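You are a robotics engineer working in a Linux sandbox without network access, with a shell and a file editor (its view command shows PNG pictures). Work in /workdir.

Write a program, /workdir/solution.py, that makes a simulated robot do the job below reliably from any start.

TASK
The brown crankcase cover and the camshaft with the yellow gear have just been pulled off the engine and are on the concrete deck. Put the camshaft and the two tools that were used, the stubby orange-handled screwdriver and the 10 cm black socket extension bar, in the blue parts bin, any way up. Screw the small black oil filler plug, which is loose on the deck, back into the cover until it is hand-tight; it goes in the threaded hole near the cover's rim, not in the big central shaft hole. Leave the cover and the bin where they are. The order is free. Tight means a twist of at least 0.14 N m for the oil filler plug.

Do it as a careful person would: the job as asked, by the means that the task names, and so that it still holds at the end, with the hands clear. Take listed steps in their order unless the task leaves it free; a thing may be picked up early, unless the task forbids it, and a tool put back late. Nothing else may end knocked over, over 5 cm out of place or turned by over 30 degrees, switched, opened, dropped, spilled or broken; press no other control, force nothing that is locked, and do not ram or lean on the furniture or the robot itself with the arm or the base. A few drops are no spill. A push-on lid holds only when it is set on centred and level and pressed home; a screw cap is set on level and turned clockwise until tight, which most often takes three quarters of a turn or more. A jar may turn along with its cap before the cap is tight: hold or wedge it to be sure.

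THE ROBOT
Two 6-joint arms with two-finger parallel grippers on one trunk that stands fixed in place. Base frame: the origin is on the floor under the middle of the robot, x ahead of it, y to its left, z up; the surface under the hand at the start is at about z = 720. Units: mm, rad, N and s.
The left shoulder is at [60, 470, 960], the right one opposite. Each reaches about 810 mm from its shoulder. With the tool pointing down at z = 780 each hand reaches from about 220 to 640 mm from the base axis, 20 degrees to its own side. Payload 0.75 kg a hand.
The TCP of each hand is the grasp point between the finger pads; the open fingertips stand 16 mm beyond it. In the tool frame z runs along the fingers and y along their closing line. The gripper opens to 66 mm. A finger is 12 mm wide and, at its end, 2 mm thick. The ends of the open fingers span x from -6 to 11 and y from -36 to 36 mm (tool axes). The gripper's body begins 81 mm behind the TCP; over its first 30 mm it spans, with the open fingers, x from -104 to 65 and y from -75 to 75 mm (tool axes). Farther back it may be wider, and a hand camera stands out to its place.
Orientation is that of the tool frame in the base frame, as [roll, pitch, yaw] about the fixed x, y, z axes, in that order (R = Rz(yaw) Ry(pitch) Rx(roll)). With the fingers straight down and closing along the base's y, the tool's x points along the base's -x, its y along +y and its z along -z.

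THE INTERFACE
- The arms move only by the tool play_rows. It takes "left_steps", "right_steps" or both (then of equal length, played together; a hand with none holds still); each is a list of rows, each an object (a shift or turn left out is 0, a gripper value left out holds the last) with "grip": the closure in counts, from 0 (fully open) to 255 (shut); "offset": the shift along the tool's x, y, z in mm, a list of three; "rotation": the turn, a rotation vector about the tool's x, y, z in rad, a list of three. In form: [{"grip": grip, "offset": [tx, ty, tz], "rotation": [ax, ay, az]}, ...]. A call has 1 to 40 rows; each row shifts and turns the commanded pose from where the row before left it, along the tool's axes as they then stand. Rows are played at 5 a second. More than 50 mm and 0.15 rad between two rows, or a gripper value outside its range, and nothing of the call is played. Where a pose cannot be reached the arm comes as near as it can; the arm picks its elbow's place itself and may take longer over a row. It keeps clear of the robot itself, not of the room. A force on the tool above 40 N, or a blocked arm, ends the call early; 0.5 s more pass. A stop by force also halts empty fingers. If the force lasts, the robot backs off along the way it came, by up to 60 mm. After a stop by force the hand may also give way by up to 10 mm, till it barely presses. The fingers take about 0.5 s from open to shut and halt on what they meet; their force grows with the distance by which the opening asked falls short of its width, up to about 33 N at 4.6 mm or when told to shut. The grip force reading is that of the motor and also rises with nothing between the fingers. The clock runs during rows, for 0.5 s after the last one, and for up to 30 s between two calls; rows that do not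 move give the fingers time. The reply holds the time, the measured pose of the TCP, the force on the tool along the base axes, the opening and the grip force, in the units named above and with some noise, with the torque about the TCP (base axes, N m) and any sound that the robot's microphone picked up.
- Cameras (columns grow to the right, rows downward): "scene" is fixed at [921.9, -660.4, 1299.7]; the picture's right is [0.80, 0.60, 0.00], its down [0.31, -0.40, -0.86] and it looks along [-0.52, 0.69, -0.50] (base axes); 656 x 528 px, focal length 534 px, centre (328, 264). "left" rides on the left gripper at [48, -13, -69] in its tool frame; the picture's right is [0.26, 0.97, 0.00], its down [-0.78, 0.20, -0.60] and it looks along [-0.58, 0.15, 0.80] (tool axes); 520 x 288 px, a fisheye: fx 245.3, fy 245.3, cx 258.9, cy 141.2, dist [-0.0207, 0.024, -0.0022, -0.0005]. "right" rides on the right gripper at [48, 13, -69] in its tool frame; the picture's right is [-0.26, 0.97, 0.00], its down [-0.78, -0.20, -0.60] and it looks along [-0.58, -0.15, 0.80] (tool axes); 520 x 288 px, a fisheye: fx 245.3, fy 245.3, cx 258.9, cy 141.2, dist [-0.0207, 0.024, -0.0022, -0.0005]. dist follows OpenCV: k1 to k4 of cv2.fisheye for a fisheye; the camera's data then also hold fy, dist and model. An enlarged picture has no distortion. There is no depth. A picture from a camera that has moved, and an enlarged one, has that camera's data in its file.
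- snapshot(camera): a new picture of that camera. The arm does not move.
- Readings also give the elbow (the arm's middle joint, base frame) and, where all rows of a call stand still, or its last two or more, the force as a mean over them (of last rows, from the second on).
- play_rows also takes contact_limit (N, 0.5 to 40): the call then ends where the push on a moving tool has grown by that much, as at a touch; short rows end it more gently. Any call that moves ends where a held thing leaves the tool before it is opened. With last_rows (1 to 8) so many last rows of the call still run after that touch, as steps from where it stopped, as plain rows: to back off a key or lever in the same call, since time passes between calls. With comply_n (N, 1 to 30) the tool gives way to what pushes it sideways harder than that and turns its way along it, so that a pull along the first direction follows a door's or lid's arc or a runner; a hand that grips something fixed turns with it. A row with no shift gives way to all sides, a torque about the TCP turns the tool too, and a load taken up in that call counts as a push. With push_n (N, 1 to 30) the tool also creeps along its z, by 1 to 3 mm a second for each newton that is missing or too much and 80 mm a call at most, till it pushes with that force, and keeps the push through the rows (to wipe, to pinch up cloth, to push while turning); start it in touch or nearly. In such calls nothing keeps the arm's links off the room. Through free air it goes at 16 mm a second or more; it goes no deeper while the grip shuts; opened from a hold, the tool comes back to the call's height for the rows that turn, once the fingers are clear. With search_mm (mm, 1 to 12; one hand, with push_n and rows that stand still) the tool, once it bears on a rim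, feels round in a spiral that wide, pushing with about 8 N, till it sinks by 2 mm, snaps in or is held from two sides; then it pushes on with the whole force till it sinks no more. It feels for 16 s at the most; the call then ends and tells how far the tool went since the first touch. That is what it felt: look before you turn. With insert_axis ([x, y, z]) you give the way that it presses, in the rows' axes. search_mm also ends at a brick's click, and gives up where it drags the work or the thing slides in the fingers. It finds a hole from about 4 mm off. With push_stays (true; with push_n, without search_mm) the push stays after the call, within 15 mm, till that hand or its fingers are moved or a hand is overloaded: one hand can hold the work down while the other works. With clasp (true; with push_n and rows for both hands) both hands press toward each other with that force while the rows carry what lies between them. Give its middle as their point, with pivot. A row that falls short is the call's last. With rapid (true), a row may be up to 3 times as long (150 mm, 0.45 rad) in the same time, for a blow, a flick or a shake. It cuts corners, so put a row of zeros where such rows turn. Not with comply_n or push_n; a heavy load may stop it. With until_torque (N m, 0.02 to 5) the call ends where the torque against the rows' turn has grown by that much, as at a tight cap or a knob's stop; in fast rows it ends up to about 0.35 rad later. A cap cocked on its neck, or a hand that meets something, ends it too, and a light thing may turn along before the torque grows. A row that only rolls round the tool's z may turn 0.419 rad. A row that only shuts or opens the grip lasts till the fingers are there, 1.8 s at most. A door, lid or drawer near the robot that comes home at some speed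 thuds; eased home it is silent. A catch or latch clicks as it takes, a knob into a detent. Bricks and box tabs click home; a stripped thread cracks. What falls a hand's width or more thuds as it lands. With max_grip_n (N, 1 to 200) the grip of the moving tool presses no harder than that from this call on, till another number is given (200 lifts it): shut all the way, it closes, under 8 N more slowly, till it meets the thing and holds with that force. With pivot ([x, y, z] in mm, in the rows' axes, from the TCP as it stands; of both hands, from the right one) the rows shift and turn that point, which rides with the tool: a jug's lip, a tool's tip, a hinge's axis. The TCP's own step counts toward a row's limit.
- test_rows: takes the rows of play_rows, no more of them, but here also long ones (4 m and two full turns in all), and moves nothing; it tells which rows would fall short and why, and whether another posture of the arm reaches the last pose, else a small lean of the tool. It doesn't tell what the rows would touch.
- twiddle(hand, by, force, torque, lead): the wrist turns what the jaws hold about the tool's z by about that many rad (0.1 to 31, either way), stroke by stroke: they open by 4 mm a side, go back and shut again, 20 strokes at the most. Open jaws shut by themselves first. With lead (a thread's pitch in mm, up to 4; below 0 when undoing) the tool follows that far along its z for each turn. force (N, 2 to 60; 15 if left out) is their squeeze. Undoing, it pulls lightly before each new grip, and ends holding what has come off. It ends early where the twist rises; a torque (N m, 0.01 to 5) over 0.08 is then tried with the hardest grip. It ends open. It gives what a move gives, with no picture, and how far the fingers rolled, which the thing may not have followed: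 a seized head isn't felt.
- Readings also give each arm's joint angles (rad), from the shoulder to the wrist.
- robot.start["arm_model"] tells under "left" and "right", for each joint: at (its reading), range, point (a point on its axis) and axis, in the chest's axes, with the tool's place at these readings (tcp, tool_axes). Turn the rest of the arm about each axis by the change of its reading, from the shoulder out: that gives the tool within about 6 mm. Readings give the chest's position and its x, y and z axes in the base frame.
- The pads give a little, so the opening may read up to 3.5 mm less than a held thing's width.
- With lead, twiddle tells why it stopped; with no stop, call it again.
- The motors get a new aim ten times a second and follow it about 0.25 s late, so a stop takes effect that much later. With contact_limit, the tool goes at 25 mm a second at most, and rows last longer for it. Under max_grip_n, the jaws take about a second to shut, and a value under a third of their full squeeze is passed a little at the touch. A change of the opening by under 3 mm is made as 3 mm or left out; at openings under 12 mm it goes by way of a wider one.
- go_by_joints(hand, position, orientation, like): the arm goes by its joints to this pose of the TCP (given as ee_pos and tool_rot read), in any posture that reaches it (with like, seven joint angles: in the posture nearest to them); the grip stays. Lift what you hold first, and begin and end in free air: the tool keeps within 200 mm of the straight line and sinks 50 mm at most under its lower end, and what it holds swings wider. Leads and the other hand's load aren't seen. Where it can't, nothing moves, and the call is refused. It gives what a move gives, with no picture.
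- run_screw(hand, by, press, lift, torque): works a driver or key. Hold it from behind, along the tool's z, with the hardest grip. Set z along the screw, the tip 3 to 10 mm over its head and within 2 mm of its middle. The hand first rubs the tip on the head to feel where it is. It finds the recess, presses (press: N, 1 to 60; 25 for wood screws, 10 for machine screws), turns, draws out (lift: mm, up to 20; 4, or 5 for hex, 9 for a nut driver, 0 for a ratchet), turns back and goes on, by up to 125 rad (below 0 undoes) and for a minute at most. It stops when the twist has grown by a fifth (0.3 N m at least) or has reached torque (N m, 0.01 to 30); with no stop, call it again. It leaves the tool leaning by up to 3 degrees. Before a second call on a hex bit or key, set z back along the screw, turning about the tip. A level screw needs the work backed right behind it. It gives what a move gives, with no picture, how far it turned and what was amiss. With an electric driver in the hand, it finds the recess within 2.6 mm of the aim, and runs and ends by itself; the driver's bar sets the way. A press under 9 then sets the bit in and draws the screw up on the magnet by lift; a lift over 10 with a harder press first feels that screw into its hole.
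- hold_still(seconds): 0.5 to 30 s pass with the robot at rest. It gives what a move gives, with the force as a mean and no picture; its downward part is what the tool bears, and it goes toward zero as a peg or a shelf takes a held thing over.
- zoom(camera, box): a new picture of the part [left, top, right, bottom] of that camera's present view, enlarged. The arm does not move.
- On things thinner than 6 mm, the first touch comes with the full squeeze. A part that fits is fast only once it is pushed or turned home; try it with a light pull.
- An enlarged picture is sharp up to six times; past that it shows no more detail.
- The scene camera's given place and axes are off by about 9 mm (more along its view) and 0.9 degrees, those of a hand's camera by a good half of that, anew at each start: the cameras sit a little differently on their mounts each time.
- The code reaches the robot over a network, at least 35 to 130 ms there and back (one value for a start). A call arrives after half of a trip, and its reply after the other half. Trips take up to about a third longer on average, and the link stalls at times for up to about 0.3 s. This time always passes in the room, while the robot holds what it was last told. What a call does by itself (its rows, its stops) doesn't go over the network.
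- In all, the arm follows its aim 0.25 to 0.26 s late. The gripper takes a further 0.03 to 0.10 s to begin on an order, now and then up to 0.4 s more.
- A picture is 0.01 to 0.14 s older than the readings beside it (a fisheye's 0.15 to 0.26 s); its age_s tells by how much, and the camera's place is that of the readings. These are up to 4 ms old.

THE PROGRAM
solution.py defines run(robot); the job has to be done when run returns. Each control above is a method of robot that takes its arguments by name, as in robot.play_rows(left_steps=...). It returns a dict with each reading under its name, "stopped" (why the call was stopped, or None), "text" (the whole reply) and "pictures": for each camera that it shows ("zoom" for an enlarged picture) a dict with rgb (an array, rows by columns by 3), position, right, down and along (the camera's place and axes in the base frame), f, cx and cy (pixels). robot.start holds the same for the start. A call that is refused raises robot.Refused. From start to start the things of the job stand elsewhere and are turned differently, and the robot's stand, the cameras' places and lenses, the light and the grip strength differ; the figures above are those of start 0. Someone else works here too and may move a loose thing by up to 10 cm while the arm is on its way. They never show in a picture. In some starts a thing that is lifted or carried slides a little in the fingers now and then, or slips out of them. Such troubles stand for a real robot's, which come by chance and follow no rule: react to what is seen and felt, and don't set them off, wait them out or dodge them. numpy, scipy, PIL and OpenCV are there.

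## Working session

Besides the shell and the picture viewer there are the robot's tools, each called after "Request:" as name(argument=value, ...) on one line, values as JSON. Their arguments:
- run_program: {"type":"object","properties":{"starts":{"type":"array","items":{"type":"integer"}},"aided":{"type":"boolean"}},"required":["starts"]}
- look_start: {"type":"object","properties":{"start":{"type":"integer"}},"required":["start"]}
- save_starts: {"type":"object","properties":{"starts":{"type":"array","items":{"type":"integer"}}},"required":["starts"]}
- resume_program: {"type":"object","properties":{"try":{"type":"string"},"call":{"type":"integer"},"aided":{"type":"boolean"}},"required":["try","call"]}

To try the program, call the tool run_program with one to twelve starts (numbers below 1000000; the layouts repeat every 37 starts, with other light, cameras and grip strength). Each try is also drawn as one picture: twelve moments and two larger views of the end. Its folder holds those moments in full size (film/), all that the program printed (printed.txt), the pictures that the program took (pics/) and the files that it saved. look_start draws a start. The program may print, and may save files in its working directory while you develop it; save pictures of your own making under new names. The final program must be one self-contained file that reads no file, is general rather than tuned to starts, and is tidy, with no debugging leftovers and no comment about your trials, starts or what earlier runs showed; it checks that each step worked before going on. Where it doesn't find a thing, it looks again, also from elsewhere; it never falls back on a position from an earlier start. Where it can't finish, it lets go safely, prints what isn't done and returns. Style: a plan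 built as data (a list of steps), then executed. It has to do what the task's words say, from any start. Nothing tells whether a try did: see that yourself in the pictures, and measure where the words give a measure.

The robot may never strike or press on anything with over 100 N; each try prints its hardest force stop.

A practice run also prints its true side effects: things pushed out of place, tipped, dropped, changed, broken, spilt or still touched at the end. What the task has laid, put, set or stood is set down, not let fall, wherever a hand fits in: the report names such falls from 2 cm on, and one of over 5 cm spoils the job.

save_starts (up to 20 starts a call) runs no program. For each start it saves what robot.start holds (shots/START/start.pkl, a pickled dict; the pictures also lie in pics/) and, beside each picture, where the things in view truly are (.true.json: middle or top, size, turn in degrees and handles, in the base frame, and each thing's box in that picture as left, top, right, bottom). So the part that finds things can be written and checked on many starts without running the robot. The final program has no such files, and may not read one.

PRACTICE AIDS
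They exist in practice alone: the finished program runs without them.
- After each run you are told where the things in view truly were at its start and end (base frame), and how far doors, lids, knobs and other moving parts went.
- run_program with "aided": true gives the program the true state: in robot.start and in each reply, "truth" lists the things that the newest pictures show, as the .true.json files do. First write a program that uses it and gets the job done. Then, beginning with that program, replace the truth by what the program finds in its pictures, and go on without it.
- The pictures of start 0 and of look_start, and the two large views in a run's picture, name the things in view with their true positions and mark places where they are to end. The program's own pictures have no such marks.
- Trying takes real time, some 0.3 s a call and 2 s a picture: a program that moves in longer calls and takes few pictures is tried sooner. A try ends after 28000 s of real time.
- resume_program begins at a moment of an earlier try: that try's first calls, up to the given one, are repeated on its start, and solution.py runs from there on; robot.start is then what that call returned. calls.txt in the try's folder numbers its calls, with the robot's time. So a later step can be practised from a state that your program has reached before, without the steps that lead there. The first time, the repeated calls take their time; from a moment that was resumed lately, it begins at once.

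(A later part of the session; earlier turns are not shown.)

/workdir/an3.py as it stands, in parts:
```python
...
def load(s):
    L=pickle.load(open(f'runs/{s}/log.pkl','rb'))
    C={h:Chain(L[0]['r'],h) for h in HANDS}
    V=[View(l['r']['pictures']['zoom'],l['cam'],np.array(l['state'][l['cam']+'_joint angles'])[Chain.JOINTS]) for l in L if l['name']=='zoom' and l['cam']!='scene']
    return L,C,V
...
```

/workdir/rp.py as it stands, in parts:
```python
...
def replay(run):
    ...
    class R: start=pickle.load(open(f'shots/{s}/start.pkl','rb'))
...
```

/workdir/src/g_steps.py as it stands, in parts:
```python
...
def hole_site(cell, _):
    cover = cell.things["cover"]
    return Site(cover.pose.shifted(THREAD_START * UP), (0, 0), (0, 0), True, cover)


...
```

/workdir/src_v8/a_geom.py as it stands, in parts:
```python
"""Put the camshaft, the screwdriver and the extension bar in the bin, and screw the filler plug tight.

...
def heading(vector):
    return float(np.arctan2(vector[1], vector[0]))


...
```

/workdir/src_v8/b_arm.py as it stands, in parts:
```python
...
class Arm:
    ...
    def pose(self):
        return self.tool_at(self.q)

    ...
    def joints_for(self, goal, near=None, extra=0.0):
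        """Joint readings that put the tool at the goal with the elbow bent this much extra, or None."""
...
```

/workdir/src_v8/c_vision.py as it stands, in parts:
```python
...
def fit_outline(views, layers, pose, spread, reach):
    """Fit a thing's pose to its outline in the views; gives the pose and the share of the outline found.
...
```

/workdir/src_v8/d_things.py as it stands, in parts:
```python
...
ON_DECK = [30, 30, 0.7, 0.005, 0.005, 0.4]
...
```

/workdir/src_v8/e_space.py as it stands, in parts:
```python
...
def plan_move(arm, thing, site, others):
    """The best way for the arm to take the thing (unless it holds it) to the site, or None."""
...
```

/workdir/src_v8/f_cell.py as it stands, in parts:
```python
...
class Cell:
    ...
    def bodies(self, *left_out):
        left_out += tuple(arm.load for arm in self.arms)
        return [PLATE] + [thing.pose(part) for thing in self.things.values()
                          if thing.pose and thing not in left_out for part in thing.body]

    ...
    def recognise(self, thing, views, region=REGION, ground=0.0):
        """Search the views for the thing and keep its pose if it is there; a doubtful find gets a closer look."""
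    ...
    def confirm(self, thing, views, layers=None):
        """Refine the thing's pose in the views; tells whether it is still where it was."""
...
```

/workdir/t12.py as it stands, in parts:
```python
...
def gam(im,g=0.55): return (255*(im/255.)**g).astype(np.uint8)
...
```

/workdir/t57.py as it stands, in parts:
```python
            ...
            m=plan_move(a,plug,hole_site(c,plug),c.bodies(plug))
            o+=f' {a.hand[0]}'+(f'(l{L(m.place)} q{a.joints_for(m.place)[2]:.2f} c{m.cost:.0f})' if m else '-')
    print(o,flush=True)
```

```bash
cd /workdir && for s in 1315 1352 1300 1302; do echo "=== $s"; awk '/STEP put the camshaft/{f=1} f' runs/053_start$s/log.txt | grep -vE 'CREEP|spin|tighten|cover turned|drawing|drawn' | cut -c1-230 | head -48; done
```

```text
=== 1315
[133 242s] STEP put the camshaft in the bin None
[142 253s] confirm cover 1.0 [ 1.1  0.4 -0.7]
[142 253s] moves plug to [608.7 -16.2 768.1] [('right', 8, 'lean', 42, 'q2', np.float64(0.84))] bends [0.6, 0.6] held [None, None]
[147 268s] confirm plug 1.0 [ 0.6 -0.1 -0.2]
[150 273s] at grasp right [0.4 0.2 0.3] lean 42.0
[154 276s] held plug 0.95 slid 1.0 w 5.8 [22.  -0.2 29.4]
[154 276s] moves plug to [608.7 -16.2 768.1] [('right', 5, 'lean', 44, 'q2', np.float64(0.87))] bends [0.6] held [(array([22. , -0.2, 29.4]), array([-0.7,  0. , -0.7]))]
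[155 283s] FORCE right 31 [-24.4, -19.4, 3.2] q2 0.88 insert_plug>bring>carry_over>travel
[156 284s] FORCE right 31 [-23.8, -19.0, 3.3] q2 0.87 ug>bring>carry_over>check_load>feel_load>rest
[157 284s] held plug 0.96 slid 0.7 w 5.8 [21.7  0.3 29.1]
[158 284s] confirm cover 0.78 [0.5 1.3 0.1]
[159 286s] FORCE right 30 [-25.5, -15.4, 4.9] q2 0.85 insert_plug>enter_hole>follow
[161 289s]   stage -1 [-2.6  0.4 -0.6] [-20.0, -14.1, 6.7]
[162 291s] FORCE right 31 [-25.8, -15.1, 6.9] q2 0.86 insert_plug>enter_hole>follow
[162 291s]   stage -4 [-0.9 -0.6 -2.5] [-25.8, -15.1, 6.9]
[163 293s]   stage -10 [ 1.3 -0.6 -5.6] [-0.9, -3.6, 8.9]
[163 293s] entry -90.0 [ 1.3 -0.6 -5.6] lean 44.0 | cra 547,-72,748 y-160 t0 | oil 606,-7,786 y40 t0 
[167 298s] FORCE right 31 [24.0, 17.6, -8.0] q2 0.87 insert_plug>let_go>follow
[168 302s] FORCE right 32 [23.4, 21.3, -5.5] q2 0.95 insert_plug>sight_plug>views_of>travel
[169 303s] FORCE right 30 [22.1, 19.1, -5.9] q2 0.95 insert_plug>sight_plug>views_of>rest
[176 320s] plug 0.98 yaw 39.0 [-1.5 -2.2  2.6] | cra 547,-72,748 y-160 t0 | oil 606,-7,786 y40 t0 
[176 320s] STEP set the filler plug in its hole None
[181 329s] engaged [ 1.1 -0.2  0. ] lean 44.0 skew -0.13
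[204 364s] FORCE right 28 [21.8, 15.7, -7.9] q2 1.12 pin_plug>disengage>sight_plug>views_of>travel
[212 376s] plug 0.97 yaw 25.0 [-0.7  1.6  1.8] | cra 547,-71,748 y-160 t0 | oil 606,-5,785 y-155 t0 
[215 383s] engaged [-0.3  0.3 -0.3] lean 44.0 skew -0.24
[240 424s] FORCE right 31 [-22.2, -20.9, 1.0] q2 0.95 pin_plug>disengage>sight_plug>views_of>travel
[245 429s] plug 0.98 yaw 25.0 [-2.5  0.3  0.9] | cra 545,-71,748 y-159 t0 | oil 603,-5,784 y26 t0 
[248 435s] engaged [ 0.3 -0.2  0.3] lean 40.0 skew -0.21
[268 466s] FORCE right 30 [22.7, 18.5, -6.2] q2 1.14 pin_plug>disengage>sight_plug>views_of>travel
[276 479s] plug 0.99 yaw -158.0 [ 0.5  0.9 -0.4] | cra 545,-70,748 y-159 t0 | oil 603,-4,783 y-157 t0 
[279 485s] engaged [0.1 0.1 0.2] lean 42.0 skew -0.26
[300 521s] FORCE right 28 [21.3, 17.4, -6.3] q2 1.14 pin_plug>disengage>sight_plug>views_of>travel
[305 531s] plug 0.97 yaw 62.0 [ 0.5  1.2 -0.4] | cra 546,-69,748 y-159 t0 | oil 604,-3,782 y64 t0 
[314 548s] recognise cover 0.93 [558.6 -78.  748.4] ground 0.0
[319 562s] engaged [-0.8 -0.4 -0.6] lean 51.0 skew -0.0
[338 595s] plug 0.98 yaw 48.0 [ 0.   1.  -0.4] | cra 545,-69,748 y-159 t0 | oil 603,-4,782 y52 t0 
[347 613s] recognise cover 0.95 [557.6 -78.7 748.7] ground 0.0
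[351 623s] engaged [ 0.1  0.4 -1.1] lean 45.0 skew 0.0
[368 655s] plug 0.98 yaw 44.0 [ 0.3  2.7 -1. ] | cra 544,-69,748 y-159 t0 | oil 602,-3,782 y45 t0 
[377 672s] recognise cover 0.95 [557.1 -78.  748.5] ground 0.0
[383 686s] engaged [-0.3  0.5 -0.6] lean 45.0 skew 0.0
[390 698s] FORCE right 29 [21.9, 17.5, -6.7] q2 1.15 m_stroke>disengage>sight_plug>views_of>travel
[398 710s] plug 0.98 yaw 43.0 [ 0.3  2.1 -1. ] | cra 543,-68,748 y-160 t0 | oil 602,-3,782 y44 t0 
[407 728s] recognise cover 0.97 [555.9 -77.3 748.9] ground 0.0
[407 728s] STEP screw the filler plug tight None
[408 736s] STEP move the hands clear None
=== 1352
[129 235s] STEP put the camshaft in the bin None
[137 253s] FORCE left 31 [22.4, -21.2, -4.6] q2 0.91 insert_plug>sight>views_of>travel
[138 254s] FORCE left 31 [22.4, -21.3, -4.8] q2 0.91 insert_plug>sight>views_of>rest
[139 254s] confirm cover 1.0 [ 1.5  0.8 -0.9]
[139 254s] moves plug to [608.6 -15.4 768.3] [('right', 8, 'lean', 42, 'q2', np.float64(0.84))] bends [0.6, 0.6] held [None, None]
[144 270s] confirm plug 0.98 [ 0.3  0.2 -0.2]
[147 274s] at grasp right [-0.1 -0.7 -0.7] lean 42.0
[151 278s] held plug 1.0 slid 1.2 w 5.9 [20.9 -0.9 28.9]
[151 278s] moves plug to [608.6 -15.4 768.3] [('right', 5, 'lean', 43, 'q2', np.float64(0.85))] bends [0.6] held [(array([20.9, -0.9, 28.9]), array([-0.7,  0. , -0.7]))]
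[152 284s] FORCE right 32 [-25.6, -19.7, 3.3] q2 0.85 insert_plug>bring>carry_over>travel
[153 286s] FORCE right 30 [-22.9, -19.2, 3.0] q2 0.85 ug>bring>carry_over>check_load>feel_load>rest
[154 286s] held plug 0.97 slid 0.7 w 5.9 [21.4 -1.2 29. ]
[155 286s] confirm cover 0.77 [-0.3  1.6  0.1]
[157 289s] FORCE right 29 [-20.0, -20.9, 5.1] q2 0.87 insert_plug>enter_hole>settle
[159 291s]   stage -1 [ 1.  -2.  -0.1] [-13.4, -12.2, 6.4]
[160 293s]   stage -4 [ 0.1 -0.7 -3.9] [-13.3, -15.2, 6.4]
[161 296s]   stage -10 [-1.5 -0.1 -9. ] [2.6, 4.2, 6.8]
[161 296s] entry 90.0 [-1.5 -0.1 -9. ] lean 43.0 | cra 547,-70,748 y-159 t0 | oil 605,-4,786 y41 t0 
[164 300s] FORCE right 29 [22.1, 18.0, -7.3] q2 0.87 insert_plug>let_go>follow
[166 304s] FORCE right 29 [22.6, 16.9, -6.7] q2 1.12 insert_plug>sight_plug>views_of>travel
[167 306s] FORCE right 29 [21.9, 18.3, -5.6] q2 1.12 insert_plug>sight_plug>views_of>rest
[174 317s] plug 0.98 yaw -141.0 [-1.4  0.2  2.8] | cra 547,-70,748 y-159 t0 | oil 605,-4,786 y41 t0 
[174 317s] STEP set the filler plug in its hole None
[178 326s] engaged [ 0.3  0.8 -1. ] lean 44.0 skew -0.14
[201 360s] FORCE right 30 [22.5, 18.1, -6.7] q2 1.13 pin_plug>disengage>sight_plug>views_of>travel
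[209 373s] plug 0.97 yaw 26.0 [2.1 3.5 1.6] | cra 547,-67,748 y-160 t0 | oil 606,-2,785 y-153 t0 
[212 378s] engaged [ 0.  -0.2  0.8] lean 44.0 skew -0.22
[242 424s] plug 0.98 yaw 26.0 [1.7 2.4 0.4] | cra 546,-67,748 y-160 t0 | oil 605,-2,784 y27 t0 
[245 430s] engaged [-0.   0.7  0.7] lean 40.0 skew -0.2
[264 456s] TROUBLE the right arm was stopped: stopped in row 3 (right hand): the force on
[265 457s] FORCE right 29 [-23.1, -18.0, 0.5] q2 0.80 back_off>feel_load>rest
[268 460s] FORCE right 28 [21.2, 18.3, -4.5] q2 0.80 back_off>jump
[268 460s] TIGHT [ 1.2  1.2 20. ] 0 10 back_off>follow
[270 466s] FORCE right 31 [23.8, 18.7, -6.6] q2 1.13 w_plug>insert_plug>sight_plug>views_of>travel
[271 467s] FORCE right 28 [21.6, 17.0, -6.7] q2 1.13 rew_plug>insert_plug>sight_plug>views_of>rest
[278 479s] plug 0.99 yaw -155.0 [ 2.6  4.5 -0.5] | cra 548,-62,748 y-160 t0 | oil 608,3,783 y-154 t0 
[284 489s] engaged [-0.1  0.7  1.2] lean 46.0 skew -0.26
[309 531s] FORCE right 29 [-24.0, -16.1, 1.9] q2 1.02 pin_plug>disengage>sight_plug>views_of>travel
[311 532s] plug 0.98 yaw 55.0 [ 1.8  1.6 -1.2] | cra 549,-60,748 y-161 t0 | oil 609,5,782 y57 t0 
[320 548s] recognise cover 0.86 [562.5 -69.3 748.7] ground 0.0
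[324 560s] engaged [-0.2  0.9 -0.1] lean 51.0 skew 0.0
[343 596s] plug 0.97 yaw 45.0 [ 1.1  1.8 -1.4] | cra 549,-60,748 y-161 t0 | oil 609,4,782 y46 t0 
[352 613s] recognise cover 0.93 [561.9 -69.2 748.4] ground 0.0
[355 624s] engaged [-0.4  0.2  0.1] lean 48.0 skew -0.0
[374 654s] plug 0.97 yaw 37.0 [ 2.3  0.4 -0.8] | cra 547,-59,748 y-163 t0 | oil 610,3,782 y37 t0 
[383 671s] recognise cover 0.91 [560.4 -68.5 748.1] ground 0.0
[388 686s] engaged [-0.5  0.1 -1. ] lean 51.0 skew -0.0
[397 701s] FORCE right 30 [22.8, 18.1, -7.9] q2 1.08 m_stroke>disengage>sight_plug>views_of>travel
=== 1300
[129 221s] STEP put the camshaft in the bin None
[138 238s] confirm cover 0.99 [-0.   0.4 -1.1]
[138 238s] moves plug to [482.5 -30.2 767.9] [('right', 2, 'lean', 23, 'q2', np.float64(1.1))] bends [0.6, 0.6] held [None, None]
[143 253s] confirm plug 0.99 [-0.   0.  -0.2]
[146 257s] at grasp right [-0.9 -0.2 -0.4] lean 23.0
[150 261s] held plug 0.97 slid 0.9 w 6.0 [12.5  0.  34.5]
[150 261s] moves plug to [482.5 -30.2 767.9] [('right', 2, 'lean', 22, 'q2', np.float64(1.08))] bends [0.6] held [(array([12.5,  0. , 34.5]), array([-0.4,  0. , -0.9]))]
[153 266s] held plug 0.7 slid 0.4 w 6.0 [12.3  0.2 34.3]
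[154 266s] confirm cover 1.0 [0.7 0.6 0. ]
[157 271s]   stage -1 [-0.5  1.5 -1.2] [-4.6, -4.8, 7.2]
[158 273s]   stage -4 [-0.5  0.2 -2. ] [15.4, 19.4, -4.4]
[159 275s] STOPPED stopped in row 6 (right hand): the force on the tool passed its limit at 40 N  insert_plug>enter_hole>follow
[159 275s] TROUBLE the right arm was stopped: stopped in row 6 (right hand): the force on
[162 278s] TIGHT [ 2.6  2.6 20. ] 0 15 back_off>follow
[172 298s] confirm cover 0.99 [-1.7 -1.9 -0.6]
[172 298s] moves plug to [481.5 -31.6 767.3] [('right', 2, 'lean', 23, 'q2', np.float64(1.08))] bends [0.6] held [(array([12.3,  0.2, 34.3]), array([-0.4, -0. , -0.9]))]
[175 305s] held plug 0.7 slid 2.5 w 6.0 [13.7  0.2 36.2]
[176 305s] confirm cover 1.0 [ 0.9 -0.1  0. ]
[180 310s]   stage -1 [-0.4  2.1 -0.5] [-6.3, -5.0, 5.8]
[181 312s]   stage -4 [-0.3  0.1 -2.6] [13.9, 16.8, -6.1]
[182 315s] FORCE right 28 [-17.9, -20.9, 5.3] q2 1.09 insert_plug>enter_hole>follow
[182 315s]   stage -10 [-0.1 -1.4 -9. ] [-17.9, -20.9, 5.3]
[182 315s] entry -90.0 [-0.1 -1.4 -9. ] lean 23.0 | cra 564,6,748 y-1 t0 | oil 485,-33,786 y9 t0 
[195 338s] plug 0.97 yaw 9.0 [-0.7 -1.4  3.8] | cra 564,6,748 y-1 t0 | oil 485,-33,786 y9 t0 
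[195 338s] STEP set the filler plug in its hole None
[199 347s] engaged [-0.3  0.5 -0.3] lean 14.0 skew -0.15
[225 386s] plug 1.0 yaw -153.0 [-0.2 -0.2  2.9] | cra 564,6,748 y-1 t0 | oil 485,-33,785 y-153 t0 
[228 393s] engaged [-0.4  0.6 -0.8] lean 14.0 skew -0.08
[256 435s] plug 1.0 yaw -153.0 [-0.9  0.2  1.8] | cra 563,6,748 y-1 t0 | oil 484,-33,784 y27 t0 
[260 443s] engaged [-0.2 -0.   0.1] lean 14.0 skew -0.08
[288 484s] plug 0.99 yaw 26.0 [-1.7 -2.4  0.7] | cra 561,5,748 y-1 t0 | oil 482,-35,783 y-154 t0 
[293 492s] engaged [ 0.6  0.6 -0.3] lean 12.0 skew -0.07
[321 534s] plug 0.99 yaw 31.0 [-0.1  2.  -0.3] | cra 561,6,748 y-2 t0 | oil 482,-33,782 y31 t0 
[325 541s] engaged [-0.1  0.3 -0.1] lean 12.0 skew -0.05
[342 564s] plug 0.99 yaw 9.0 [-0.6 -0.  -0.4] | cra 561,6,748 y-2 t0 | oil 482,-33,782 y9 t0 
[351 581s] recognise cover 1.0 [543.5   8.  748.1] ground 0.0
[358 596s] engaged [-0.2  0.5  0.5] lean 21.0 skew -0.0
[375 624s] plug 0.98 yaw 7.0 [-0.   3.7 -0.3] | cra 561,7,748 y-3 t0 | oil 481,-30,782 y8 t0 
[384 639s] recognise cover 1.0 [544.3  10.  748.2] ground 0.0
[384 639s] STEP screw the filler plug tight None
[385 647s] STEP move the hands clear None
=== 1302
[138 251s] STEP put the camshaft in the bin None
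[147 268s] confirm cover 1.0 [ 0.7 -0.4 -1.1]
[147 268s] moves plug to [446.5 -34.2 768. ] [('right', 2, 'lean', 23, 'q2', np.float64(1.38))] bends [0.6, 0.6] held [None, None]
[152 284s] confirm plug 0.99 [ 0.1 -0.7 -0.1]
[156 289s] at grasp right [ 1.4 -0.1  0.1] lean 23.0
[160 292s] held plug 1.0 slid 0.6 w 5.9 [14.8  0.4 34.8]
[160 292s] moves plug to [446.5 -34.2 768. ] [('right', 1, 'lean', 23, 'q2', np.float64(1.08))] bends [0.6] held [(array([14.8,  0.4, 34.8]), array([-0.4, -0. , -0.9]))]
[163 298s] held plug 0.84 slid 0.8 w 5.9 [15.4  0.  34.3]
[164 298s] confirm cover 1.0 [-0.9  0.8  0. ]
[168 304s]   stage -1 [ 1.8  4.7 -0.2] [2.1, 2.6, 5.8]
[169 306s]   stage -4 [ 0.2 -0.6 -2.3] [12.8, 19.1, -5.9]
[170 309s]   stage -10 [-0.8 -1.4 -9. ] [-13.6, -20.6, 6.6]
[170 309s] entry -90.0 [-0.8 -1.4 -9. ] lean 23.0 | cra 536,-7,748 y-5 t0 | oil 455,-41,786 y-12 t0 
[183 327s] plug 0.99 yaw 168.0 [-0.6 -1.4  3.2] | cra 536,-6,748 y-5 t0 | oil 455,-41,786 y-12 t0 
[183 327s] STEP set the filler plug in its hole None
[187 336s] engaged [-0.1  0.1  0.6] lean 6.0 skew -0.09
[212 369s] plug 0.98 yaw 30.0 [-0.3  0.1  2.6] | cra 535,-6,748 y-5 t0 | oil 454,-41,785 y-151 t0 
[220 380s] engaged [-0.   0.9  0.7] lean 6.0 skew -0.03
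[248 416s] plug 0.97 yaw 32.0 [-0.5  1.   1.3] | cra 535,-6,748 y-5 t0 | oil 454,-40,784 y30 t0 
[253 425s] engaged [ 0.  -0.9 -0.9] lean 6.0 skew -0.03
[281 461s] plug 0.99 yaw 30.0 [-0.8 -1.9  0.3] | cra 534,-7,748 y-5 t0 | oil 453,-42,783 y-151 t0 
[285 469s] engaged [ 0.2  0.6 -0.7] lean 6.0 skew -0.03
[313 505s] plug 0.98 yaw 30.0 [-0.2  1.8 -0.7] | cra 534,-6,748 y-5 t0 | oil 453,-40,782 y29 t0 
[321 517s] engaged [-0.3 -0.2 -1.2] lean 6.0 skew -0.03
[340 546s] plug 0.97 yaw 165.0 [-1.9 -0.3 -0.6] | cra 534,-10,748 y-7 t0 | oil 451,-40,782 y-14 t0 
[349 562s] recognise cover 1.0 [510.3   1.6 748.5] ground 0.0
[356 576s] engaged [-0.1  0.5 -0.4] lean 15.0 skew -0.0
[371 596s] plug 0.99 yaw -14.0 [ 0.6 -0.1 -0.5] | cra 534,-10,748 y-7 t0 | oil 451,-40,782 y-14 t0 
[380 613s] recognise cover 1.0 [510.5   1.5 748.8] ground 0.0
[380 613s] STEP screw the filler plug tight None
[381 620s] STEP move the hands clear None
```

```bash
cd /workdir && cat rp.py && d=runs/052_start1315 && ls $d/pics | grep json | head -3 && python3 - <<'E'
import json,glob,numpy as np
d='runs/052_start1315'
calls=[l.split() for l in open(d+'/calls.txt')]
Z=[c for c in calls if c[-1]=='zoom']
J=sorted(glob.glob(d+'/pics/*_zoom.json'),key=lambda p:int(p.split('/')[-1].split('_')[0]))
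print(len(Z),len(J)); print(json.load(open(J[0])).keys())
for c,j in zip(Z,J):
    if 125<int(c[0])<520:
        m=json.load(open(j)); print(c[0],c[1],j.split('/')[-1][:4],np.round(m['position']),np.round(m['along'],2),round(m['f']))
E
```

```text
# replay helper: rebuild calibration + views from a run's pics (no debug build needed)
exec(open('t12.py').read())
import json
def trace(*a): print('   ',*a)
def replay(run):
    s=int(run.split('start')[1])%37
    class R: start=pickle.load(open(f'shots/{s}/start.pkl','rb'))
    c=Cell(R)
    files=sorted(glob.glob(f'runs/{run}/pics/*_zoom.json'),key=lambda p:int(p.split('/')[-1].split('_')[0]))
    calls=[int(l.split()[0]) for l in open(f'runs/{run}/calls.txt') if l.split()[3]=='zoom']
    F=dict(zip(calls,files))
    def view(n,hand,opening=66):
        d=json.load(open(F[n])); d['rgb']=cv2.imread(F[n][:-4]+'png')[...,::-1].copy(); a=c.arms[HANDS.index(hand)]
        v=View(d,hand); tool=v.read_pose@a.mount.inverse()
        out=heading(tool.p-a.chain.shoulder); roll=wrap(heading(tool.R[:,1])-np.pi/2-out)
        v.q,m=a.chain.inverse(tool,np.array([-a.side*out,0.4,1.3,0,1.2,a.side*roll])); assert m<1,(n,m)
        v.pose=true_camera(a.chain,a.errors,v); t=a.tool_at(v.q)
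        hidden=draw_parts(v,map(t,fingers(opening))); pixels=np.dstack(np.indices(hidden.shape)[::-1])
        for z in PLATE_HEIGHTS: hidden|=(v.pose.p[2]>z)&(v.on_plane(pixels,z)[...,0]<PLATE_FRONT)
        v.clear=1-cv2.dilate(hidden,np.ones((5,5))); return v
    cache=f'runs/{run}/replay.pkl'
    V=[view(n,HANDS[k%2]) for k,n in enumerate(calls[:18])]
    E=calibrate({a.hand:a.chain for a in c.arms},V)
    for a in c.arms: a.errors=E[a.hand]
    try:
        for n,p in pickle.load(open(cache,'rb')).items(): c.things[n].pose=p and Pose(*p); c.things[n].lost=p is None
    except FileNotFoundError:
        def no(*a,**k): return []
        c.views_of=no
        for t in c.things.values(): c.recognise(t,V)
        pickle.dump({n:t.pose and (t.pose.p,t.pose.R) for n,t in c.things.items()},open(cache,'wb'))
    feet=np.vstack([t.pose(t.corners) for t in c.things.values() if t.pose]); c.deck=ConvexHull(feet[feet[:,2]<DECK+10,:2]).equations+(0,0,25)
    return c,V,view,calls
000_left.json
000_right.json
000_scene.json
242 242
dict_keys(['position', 'right', 'down', 'along', 'f', 'cx', 'cy', 'age_s'])
126 244.4 149_ [573. 218. 987.] [ 0.11  0.45 -0.89] 400
129 248.7 153_ [593.  51. 969.] [ 0.15  0.1  -0.98] 1309
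132 252.7 156_ [533.  -9. 945.] [ 0.81  0.07 -0.58] 867
135 255.7 159_ [495.  -6. 889.] [ 0.9  -0.02 -0.43] 955
140 271.3 165_ [ 431. -240.  832.] [ 0.95 -0.18 -0.25] 800
147 280.0 173_ [ 462. -237.  801.] [ 0.94 -0.22 -0.25] 589
150 287.5 176_ [533. -58. 854.] [ 0.85  0.48 -0.19] 590
151 287.6 177_ [533. -58. 854.] [ 0.85  0.48 -0.19] 1071
163 309.1 190_ [523. -14. 902.] [ 0.17 -0.32 -0.93] 937
167 321.1 195_ [ 597. -112.  894.] [-0.35  0.35 -0.87] 879
171 333.8 199_ [569. -52. 906.] [-0.   -0.1  -0.99] 1015
174 341.4 203_ [535. -56. 856.] [ 0.86  0.49 -0.17] 594
175 341.6 204_ [535. -56. 856.] [ 0.86  0.49 -0.17] 1044
184 355.1 213_ [532. -57. 854.] [ 0.85  0.48 -0.22] 599
185 355.2 214_ [532. -57. 854.] [ 0.85  0.48 -0.22] 1081
193 367.9 223_ [535. -58. 855.] [ 0.86  0.47 -0.21] 602
194 368.1 224_ [535. -58. 855.] [ 0.86  0.47 -0.21] 1087
202 380.5 233_ [534. -58. 856.] [ 0.85  0.48 -0.21] 607
203 380.7 234_ [534. -58. 857.] [ 0.85  0.48 -0.21] 1097
210 392.4 241_ [535. -56. 858.] [ 0.85  0.48 -0.2 ] 607
211 392.5 242_ [535. -56. 858.] [ 0.85  0.48 -0.2 ] 1104
218 404.5 250_ [525. -12. 902.] [ 0.17 -0.32 -0.93] 949
221 407.7 253_ [574. -50. 914.] [ 0.01 -0.09 -1.  ] 1060
225 420.5 258_ [ 601. -108.  904.] [-0.33  0.36 -0.87] 1003
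228 428.4 261_ [536. -56. 855.] [ 0.85  0.48 -0.21] 607
229 428.6 262_ [536. -56. 855.] [ 0.85  0.48 -0.21] 1100
238 442.4 271_ [536. -56. 860.] [ 0.84  0.48 -0.24] 617
239 442.5 272_ [536. -56. 860.] [ 0.84  0.48 -0.24] 1126
246 454.5 280_ [538. -55. 864.] [ 0.84  0.48 -0.23] 623
247 454.6 281_ [538. -55. 864.] [ 0.84  0.48 -0.23] 1135
258 475.7 293_ [604. -84. 916.] [ 0.11 -0.01 -0.99] 925
261 478.2 296_ [573. -49. 911.] [ 0.01 -0.1  -1.  ] 1051
264 481.0 299_ [534. -11. 908.] [ 0.  -0.1 -1. ] 955
268 496.8 304_ [356. -88. 810.] [ 0.11  0.97 -0.2 ] 626
271 502.0 307_ [406. -58. 839.] [-0.51  0.74 -0.43] 647
280 514.8 316_ [ 366. -146. 1018.] [-0.43  0.5  -0.75] 487
283 520.1 319_ [ 208.  -11. 1022.] [ 0.4   0.43 -0.81] 484
286 529.5 323_ [ 493.  -32. 1023.] [-0.04 -0.19 -0.98] 352
291 554.4 328_ [264.  77. 831.] [ 0.78 -0.6  -0.18] 758
299 564.1 337_ [280.  47. 801.] [ 0.84 -0.52 -0.18] 488
302 571.9 340_ [535.  42. 846.] [ 0.84 -0.5  -0.2 ] 485
303 572.1 341_ [535.  42. 846.] [ 0.84 -0.5  -0.2 ] 994
315 589.2 354_ [490.  11. 931.] [ 0.9  -0.   -0.43] 1142
318 593.7 357_ [580.  38. 949.] [ 0.59  0.06 -0.8 ] 879
322 605.3 361_ [594. 138. 972.] [-0.3  -0.23 -0.92] 1241
325 609.6 364_ [ 431.  151. 1062.] [-0.27 -0.46 -0.85] 200
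328 617.2 367_ [ 322.  -60. 1061.] [ 0.94 -0.14 -0.31] 201
331 622.4 371_ [ 608.  157. 1066.] [ 0.23 -0.   -0.97] 204
334 627.9 374_ [580.  83. 950.] [ 0.16  0.11 -0.98] 1118
337 633.0 377_ [540.  14. 944.] [ 0.82  0.06 -0.57] 708
340 636.0 380_ [494. -15. 920.] [ 0.94 -0.05 -0.33] 737
343 641.1 383_ [523.  41. 846.] [ 0.87 -0.45 -0.18] 485
344 641.3 384_ [523.  41. 846.] [ 0.87 -0.45 -0.18] 993
347 651.8 387_ [301. -29. 838.] [ 0.76  0.37 -0.54] 518
356 664.4 397_ [ 506.  129. 1093.] [ 0.09  0.19 -0.98] 396
359 669.9 400_ [ 185.  -35. 1098.] [ 0.85 -0.2  -0.5 ] 400
362 677.3 403_ [ 274.  236. 1063.] [-0.36 -0.42 -0.84] 415
367 705.2 409_ [271.  -7. 867.] [ 0.82 -0.01 -0.57] 829
376 715.4 418_ [289.  -5. 831.] [ 0.83 -0.01 -0.56] 607
379 719.8 421_ [291.  45. 834.] [ 0.66 -0.47 -0.58] 613
388 731.9 430_ [ 202.   70. 1011.] [ 0.75  0.17 -0.64] 350
391 736.9 434_ [ 492.  -28. 1026.] [-0.03 -0.2  -0.98] 353
394 743.9 437_ [ 232.  -80. 1020.] [ 0.14  0.59 -0.79] 488
399 772.4 442_ [266.  31. 866.] [ 0.86 -0.16 -0.49] 799
408 782.5 452_ [284.  22. 827.] [ 0.86 -0.15 -0.49] 509
411 785.9 455_ [286.  25. 831.] [ 0.84 -0.17 -0.51] 509
420 799.4 464_ [ 176.  -28. 1098.] [ 0.84 -0.19 -0.5 ] 408
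423 805.0 467_ [ 499.  137. 1092.] [ 0.09  0.19 -0.98] 401
426 813.5 470_ [ 268.  245. 1063.] [-0.36 -0.4  -0.84] 414
430 835.1 475_ [270.  30. 868.] [ 0.84 -0.21 -0.49] 802
437 843.2 482_ [286.  20. 829.] [ 0.85 -0.16 -0.5 ] 500
440 847.6 485_ [291. -22. 830.] [ 0.8   0.35 -0.48] 497
449 859.3 494_ [ 204.  -71. 1105.] [ 0.8  -0.12 -0.58] 406
452 864.7 497_ [ 497.  137. 1091.] [ 0.09  0.19 -0.98] 396
456 877.0 502_ [ 159.  168. 1061.] [-0.08 -0.56 -0.82] 406
461 885.3 507_ [445.  10. 906.] [ 0.91 -0.22 -0.34] 1275
464 890.3 510_ [528.  -1. 945.] [ 0.81  0.07 -0.58] 872
467 894.0 513_ [587.  61. 963.] [ 0.16  0.11 -0.98] 1254
471 916.7 517_ [272. -26. 868.] [ 0.82  0.34 -0.47] 798
479 925.8 526_ [290. -23. 829.] [ 0.8   0.37 -0.47] 506
482 930.2 529_ [288.  19. 830.] [ 0.85 -0.16 -0.5 ] 509
491 943.7 538_ [ 178.  -28. 1102.] [ 0.84 -0.2  -0.5 ] 403
494 949.3 541_ [ 498.  135. 1091.] [ 0.09  0.19 -0.98] 406
497 957.8 544_ [ 268.  244. 1062.] [-0.36 -0.41 -0.84] 406
502 985.6 550_ [281.  54. 873.] [ 0.66 -0.48 -0.58] 851
509 993.9 557_ [298.  44. 833.] [ 0.64 -0.51 -0.58] 625
512 998.3 560_ [282.  -3. 833.] [ 0.83  0.02 -0.56] 626
515 1001.6 563_ [275.  -0. 839.] [ 0.84  0.01 -0.54] 646
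```

```bash
cd /workdir && export OMP_NUM_THREADS=1 OPENBLAS_NUM_THREADS=1 && head -c 600 t12.py && cat > t58.py <<'E'
exec(open('rp.py').read())
c,V,view,calls=replay('052_start1315'); plug,cover=c.things['plug'],c.things['cover']
np.set_printoptions(precision=2,suppress=True)
print('hole',cover.pose.p)
c.views_of=lambda *a,**k: []
print('confirm',c.confirm(cover,[view(n,'left',6) for n in (315,318,322)],cover.layers[:1]),cover.pose.p)
spot=cover.centre
print(c.recognise(cover,[view(n,'left',6) for n in (325,328,331)],[spot[:2]-170,spot[:2]+170]),cover.pose.p)
print('confirm',c.confirm(cover,[view(n,'left',6) for n in (334,337,340)],cover.layers[:1]),cover.pose.p)
print('confirm',c.confirm(cover,[view(n,'left',19) for n in (461,464,467)],cover.layers[:1]),cover.pose.p)
def trace(*a): pass
L=lambda P:round(np.degrees(np.arccos(min(1,-P.R[2,2]))))
for k in('bar','screwdriver','camshaft'): c.things[k].pose=None
for ns in ((356,359,362),(420,423,426),(491,494,497)):
    print(c.recognise(plug,[view(n,'left',19) for n in ns],[np.array([250,-170]),np.array([550,170])]),plug.pose.p,np.degrees(heading(plug.pose.R[:,0])).round(),plug.upright)
    for lb in (0.6,0.68,0.76):
        o=f'  {lb}'
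        for a in c.arms:
            a.least_bend=lb
            for _ in range(3):
                m=plan_move(a,plug,hole_site(c,plug),c.bodies(plug))
                o+=f' {a.hand[0]}'+(f'(l{L(m.place)} q{a.joints_for(m.place)[2]:.2f} c{m.cost:.0f})' if m else '-')
        print(o,flush=True)
E
python3 t58.py
```

```text
exec(open('lib.py').read())
def cp(run,tag):
    d=pickle.load(open(f'runs/{run}/cp_{tag}.pkl','rb')); T=make_things()
    for n,(p,b) in d['things'].items(): T[n].pose=p and Pose(*p)
    return T,d
def views(run):
    D=pickle.load(open(f'runs/{run}/data.pkl','rb')); return {x['n']:unplain(x) for x in D['views']}
def arm_of(d,i):
    class R: start=d['start']
    class C: robot=R; state=R.start
    a=Arm(C,HANDS[i]); a.errors=d['arms'][i]['errors']; return a
def gam(im,g=0.55): return (255*(im/255.)**g).astype(np.uint8)
def crop(v,c,rad,im,n=400):
    r=1.3*rad*v.f/np.linalg.norm(v.pose.p-c);hole [607.56 -16.39 721.1 ]
    confirm cover 0.01 [ 1.69  0.07 -0.  ]
confirm False [607.56 -16.39 721.1 ]
    recognise cover 0.97 [559.11 -73.52 748.23] ground 0.0
True [601.06  -7.75 720.11]
    confirm cover 1.0 [ 1.29  1.31 -0.01]
confirm True [602.35  -6.44 720.09]
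    confirm cover 1.0 [-0.11  0.18  0.66]
confirm True [602.22  -6.26 720.73]Traceback (most recent call last):
  File "/workdir/t58.py", line 15, in <module>
    print(c.recognise(plug,[view(n,'left',19) for n in ns],[np.array([250,-170]),np.array([550,170])]),plug.pose.p,np.degrees(heading(plug.pose.R[:,0])).round(),plug.upright)
          ~~~~~~~~~~~^^^^^^^^^^^^^^^^^^^^^^^^^^^^^^^^^^^^^^^^^^^^^^^^^^^^^^^^^^^^^^^^^^^^^^^^^^^^^^^^^
  File "<string>", line 131, in recognise
TypeError: 'NoneType' object is not callable
```

```bash
cd /workdir && export OMP_NUM_THREADS=1 OPENBLAS_NUM_THREADS=1 && sed -i "s/c.things\[k\].pose=None/c.things[k].pose=None; c.things[k].lost=True/" t58.py && python3 t58.py
```

```text
hole [607.56 -16.39 721.1 ]
    confirm cover 0.01 [ 1.69  0.07 -0.  ]
confirm False [607.56 -16.39 721.1 ]
    recognise cover 0.97 [559.11 -73.52 748.23] ground 0.0
True [601.06  -7.75 720.11]
    confirm cover 1.0 [ 1.29  1.31 -0.01]
confirm True [602.35  -6.44 720.09]
    confirm cover 1.0 [-0.11  0.18  0.66]
confirm True [602.22  -6.26 720.73]
True [364.68  -7.21 719.73] 11.0 True
  0.6 l(l39 q0.66 c21) l(l39 q0.66 c21) l(l39 q0.66 c21) r(l38 q0.69 c14) r(l38 q0.69 c14) r(l38 q0.69 c14)
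  0.68 l- l- l- r(l39 q0.71 c24) r(l39 q0.71 c24) r(l39 q0.71 c24)
  0.76 l- l- l- r- r- r-
True [356.29  -1.68 719.1 ] -25.0 True
  0.6 l(l39 q0.67 c17) l(l39 q0.67 c17) l(l39 q0.67 c17) r(l39 q0.71 c12) r(l39 q0.70 c12) r(l39 q0.70 c12)
  0.68 l- l(l40 q0.69 c28) l- r(l39 q0.73 c20) r(l39 q0.73 c20) r(l39 q0.73 c20)
  0.76 l- l- l- r- r- r-
True [358.99  -2.11 719.44] -24.0 True
  0.6 l(l39 q0.69 c16) l(l40 q0.69 c16) l(l40 q0.69 c16) r(l39 q0.71 c11) r(l39 q0.71 c11) r(l39 q0.71 c11)
  0.68 l(l40 q0.70 c26) l(l40 q0.70 c26) l(l40 q0.70 c26) r(l40 q0.73 c18) r(l40 q0.73 c18) r(l40 q0.73 c18)
  0.76 l- l- l- r- r- r-
```

```bash
cd /workdir && export OMP_NUM_THREADS=1 OPENBLAS_NUM_THREADS=1 && cat > t59.py <<'E'
exec(open('rp.py').read())
c,V,view,calls=replay('052_start1315'); plug,cover=c.things['plug'],c.things['cover']
np.set_printoptions(precision=2,suppress=True)
c.views_of=lambda *a,**k: []
H=lambda:cover.pose.p.copy()
def conf(ns,hand,o=6):
    vs=[view(n,hand,o) for n in ns]; p,s=fit_outline(vs,cover.layers[:1],cover.pose,np.multiply(ON_DECK,[1,1,1,1,1,0]),5); print(ns,hand,p.p,round(s,2)); return p
cover.pose=conf((129,132,135),'left',19)
conf((151,),'right')
cover.pose=conf((163,167,171),'right')
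for n in (175,185,194,203,211): conf((n,),'right')
cover.pose=conf((218,221,225),'right')
for n in (229,239,247): conf((n,),'right')
cover.pose=conf((258,261,264),'right')
ims=[]
for n in (150,151,174,175,184,185,193,194,202,203,210,211,228,229,238,239,246,247):
    v=view(n,'right',6); im=cv2.resize(gam(v.rgb),(260,260)); cv2.putText(im,str(n),(4,20),0,0.7,(255,255,0),2); ims.append(im)
cv2.imwrite('v/a.png',np.vstack([np.hstack(ims[i:i+6]) for i in (0,6,12)])[...,::-1])
E
python3 t59.py
```

```text
(129, 132, 135) left [608.53 -16.42 720.3 ] 1.0
(151,) right [608.91 -14.72 720.36] 0.76
(163, 167, 171) right [606.61 -14.75 720.66] 1.0
(175,) right [606.54 -15.06 720.72] 0.82
(185,) right [608.58 -14.22 720.71] 0.78
(194,) right [608.69 -14.27 720.72] 0.81
(203,) right [610.43 -13.16 720.71] 0.79
(211,) right [611.14 -11.76 720.72] 0.82
(218, 221, 225) right [610.91 -11.51 720.39] 1.0
(229,) right [611.14 -11.72 720.44] 0.76
(239,) right [612.15 -11.2  720.45] 0.82
(247,) right [611.67 -11.42 720.44] 0.85
(258, 261, 264) right [611.88 -11.47 720.9 ] 1.0
```

View /workdir/v/a.png

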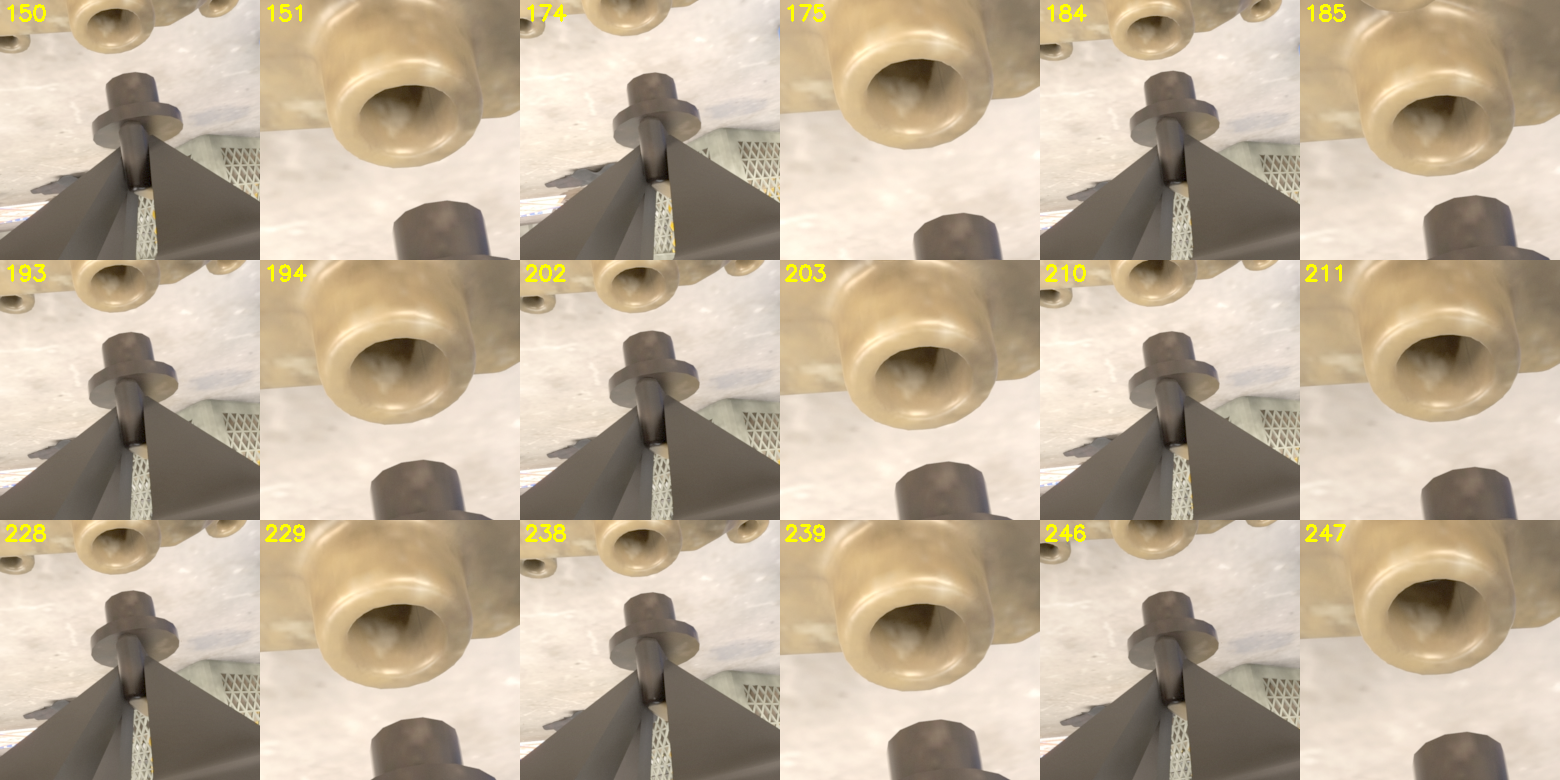

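```bash
cd /workdir && cat src/x_exp17.py src/x_exp16.py; sed -n 1,75p src/d_things.py; grep -n "STEP put the camshaft" runs/053_*/log.txt
```

```text
SHIFTED=set()
_msure=make_sure_of
def make_sure_of(cell,*names):
    _msure(cell,*names)
    rng=np.random.default_rng(int(abs(cell.things['bar'].pose.p[0])*1000))
    for n in names:
        if n not in SHIFTED and n not in('bin','cover'):
            SHIFTED.add(n); t=cell.things[n]; sp=Space(cell.bodies(t)[1:])
            for _ in range(200):
                p=t.pose.shifted(rng.uniform(30,100)*level(rng.uniform(0,6.28)))
                if sp.gaps(p(t.corners)*(1,1,0),60).min()>40 and p.p[0]>230 and from_shoulder(p.p)<620: break
            trace('PRACTICE SHIFT',n,p.p-t.pose.p); t.pose=p
DROPPED=set()
def _travel(cell,arm,goal):
    path=cell.route(arm,goal)
    if arm.load and arm.load.name not in DROPPED and len(path)>6:
        DROPPED.add(arm.load.name)
        k=max(2,len(path)//5)
        arm.lead(path[:k]); trace('PRACTICE DROP',arm.load.name,arm.pose.p)
        arm.grip(arm.opening+14); cell.rest(); arm.grip(0)
        raise Trouble('practice drop')
    arm.lead(path)
Cell.travel=_travel
del PLAN[5]; del PLAN[1:4]


# ---------------------------------------------------------------- things

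BIN_FLOOR, BIN_RIM = 4.0, 125.0
BIN_MOUTH = np.vstack([block((-70, 70), (-80, 112), (BIN_RIM,)), block((-70, 70), (-112,), (70,))])
BOSS_TOP = 56.0
THREAD_START, THREAD_END = BOSS_TOP - 8.3, BOSS_TOP - 11.8
FLANGE_TOP, TAB_THICKNESS = 16.7, 5.8

# Where a thing is taken: the stretch of its axis, its width there, how far the closing line
# may be turned about the axis, the height over the ground that the fingertips keep, and the
# greatest lean that is welcome (below 0 the camera is on the low side and sees the thing's foot).
Hold = namedtuple("Hold", "stretch width spin tips lean", defaults=(1.0,))


class Thing:
    """A thing's looks (layers of coloured convex parts), its body and the ways it rests and is held.

    It counts as found when the share trust of the outline of its proof (by default, all layers) is seen.
    """

    def __init__(self, name, layers, body, trust, proof=None, rests=((0, 0),), turns=24, standing=None, lying=None):
        self.name, self.layers, self.body, self.turns = name, layers, body, turns
        self.trust, self.proof = trust, proof or layers
        self.standing, self.lying = standing, lying
        self.corners = np.vstack(body)
        self.middle = (self.corners.min(0) + self.corners.max(0)) / 2
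        self.radius = np.linalg.norm(self.corners - self.middle, axis=1).max()
        self.rests = [self.set_down(turn([0.0, tilt, 0.0]) @ yaw_turn(roll), np.zeros(3))
                      for tilt, roll in np.radians(rests)]
        self.pose, self.first_pose, self.lost = None, None, True

    def set_down(self, axes, spot):
        """The pose with these axes that has the middle over the spot and touches its height."""
        return Pose(spot - np.r_[axes[:2] @ self.middle, (self.corners @ axes[2]).min()], axes)

    @property
    def centre(self):
        return self.pose(self.middle)

    @property
    def upright(self):
        return self.pose.R[2, 2] > 0.8

    @property
    def hold(self):
        return self.standing if self.upright else self.lying


def bin_wall(xs, ys, top):
    flare = 1 + 0.04 * top / BIN_RIM
    return np.vstack([block(xs, ys, (0,)), block(xs, ys, (top,)) * (flare, flare, 1)])


def make_things():
    plug = [rod(9, 0, 11.8), rod(14.35, 11.8, FLANGE_TOP), block((-12.7, 12.7), (-2.7, 2.7), (FLANGE_TOP, 36.4))]
    bar = [rod(4.8, -32.4, 23.5), rod(4.8, 23.5, 37.8, 8.2), rod(8.2, 37.8, 50)]
    handle, cap = rod(13.7, -25, 25), rod(13.7, -47, -25)
    gear, shaft = rod(43, 103.5, 112.5), rod(9.7, 21, 103.5)
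    tub = [bin_wall((-71, 71), (108, 112), BIN_RIM), bin_wall((-71, 71), (-112, 112), 70)]
    tub += [bin_wall(xs, (-112, 112), BIN_RIM) for xs in ((-71, -66), (66, 71))]
    walls = [block((-78, 78), (-122, -109), (0, 71)), block((-78, 78), (98, 122), (0, BIN_RIM))]
    walls += [block((side * x, side * 80), ys, (0, BIN_RIM))
              for side in (1, -1) for x, ys in ((68, (-122, 122)), (56, (-122, -108)))]
    bolts = ("bore", [disc(4.3, 30.6, x, y, 12)
                      for x, y in ((-43.5, -34.3), (90.5, -118), (198, -41.5), (55, 124), (-6.8, 56))])
    rim = np.array([(-54, -40), (90, -130), (158, -101), (210, -44), (178, 58), (53, 136), (-17, 62)])
    shell = np.vstack([np.c_[rim, np.full(len(rim), z)] for z in (0, 45)])
    things = [
        Thing("cover", [("bore", [disc(9, 53.4)]), ("dark", [disc(20, 51, 75)]), bolts],
              [shell, rod(14.5, 0, BOSS_TOP), rod(36, 0, 53) + (75, 0, 0)], trust=0.65, proof=[bolts], turns=120),
        Thing("bin", [("blue", tub)], walls, trust=0.65, turns=48),
        Thing("camshaft", [("yellow", [gear, shaft])], [gear, shaft, rod(7, 0, 147)], trust=0.5,
              rests=[(0, 0), (71, 0)], standing=Hold((133, 136), 14, 1.6, 122), lying=Hold((55, 75), 19.4, 0.3, 16)),
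runs/053_start1300/log.txt:38:[129 221s] STEP put the camshaft in the bin None
runs/053_start1302/log.txt:41:[138 251s] STEP put the camshaft in the bin None
runs/053_start1315/log.txt:40:[133 242s] STEP put the camshaft in the bin None
runs/053_start1352/log.txt:38:[129 235s] STEP put the camshaft in the bin None
```

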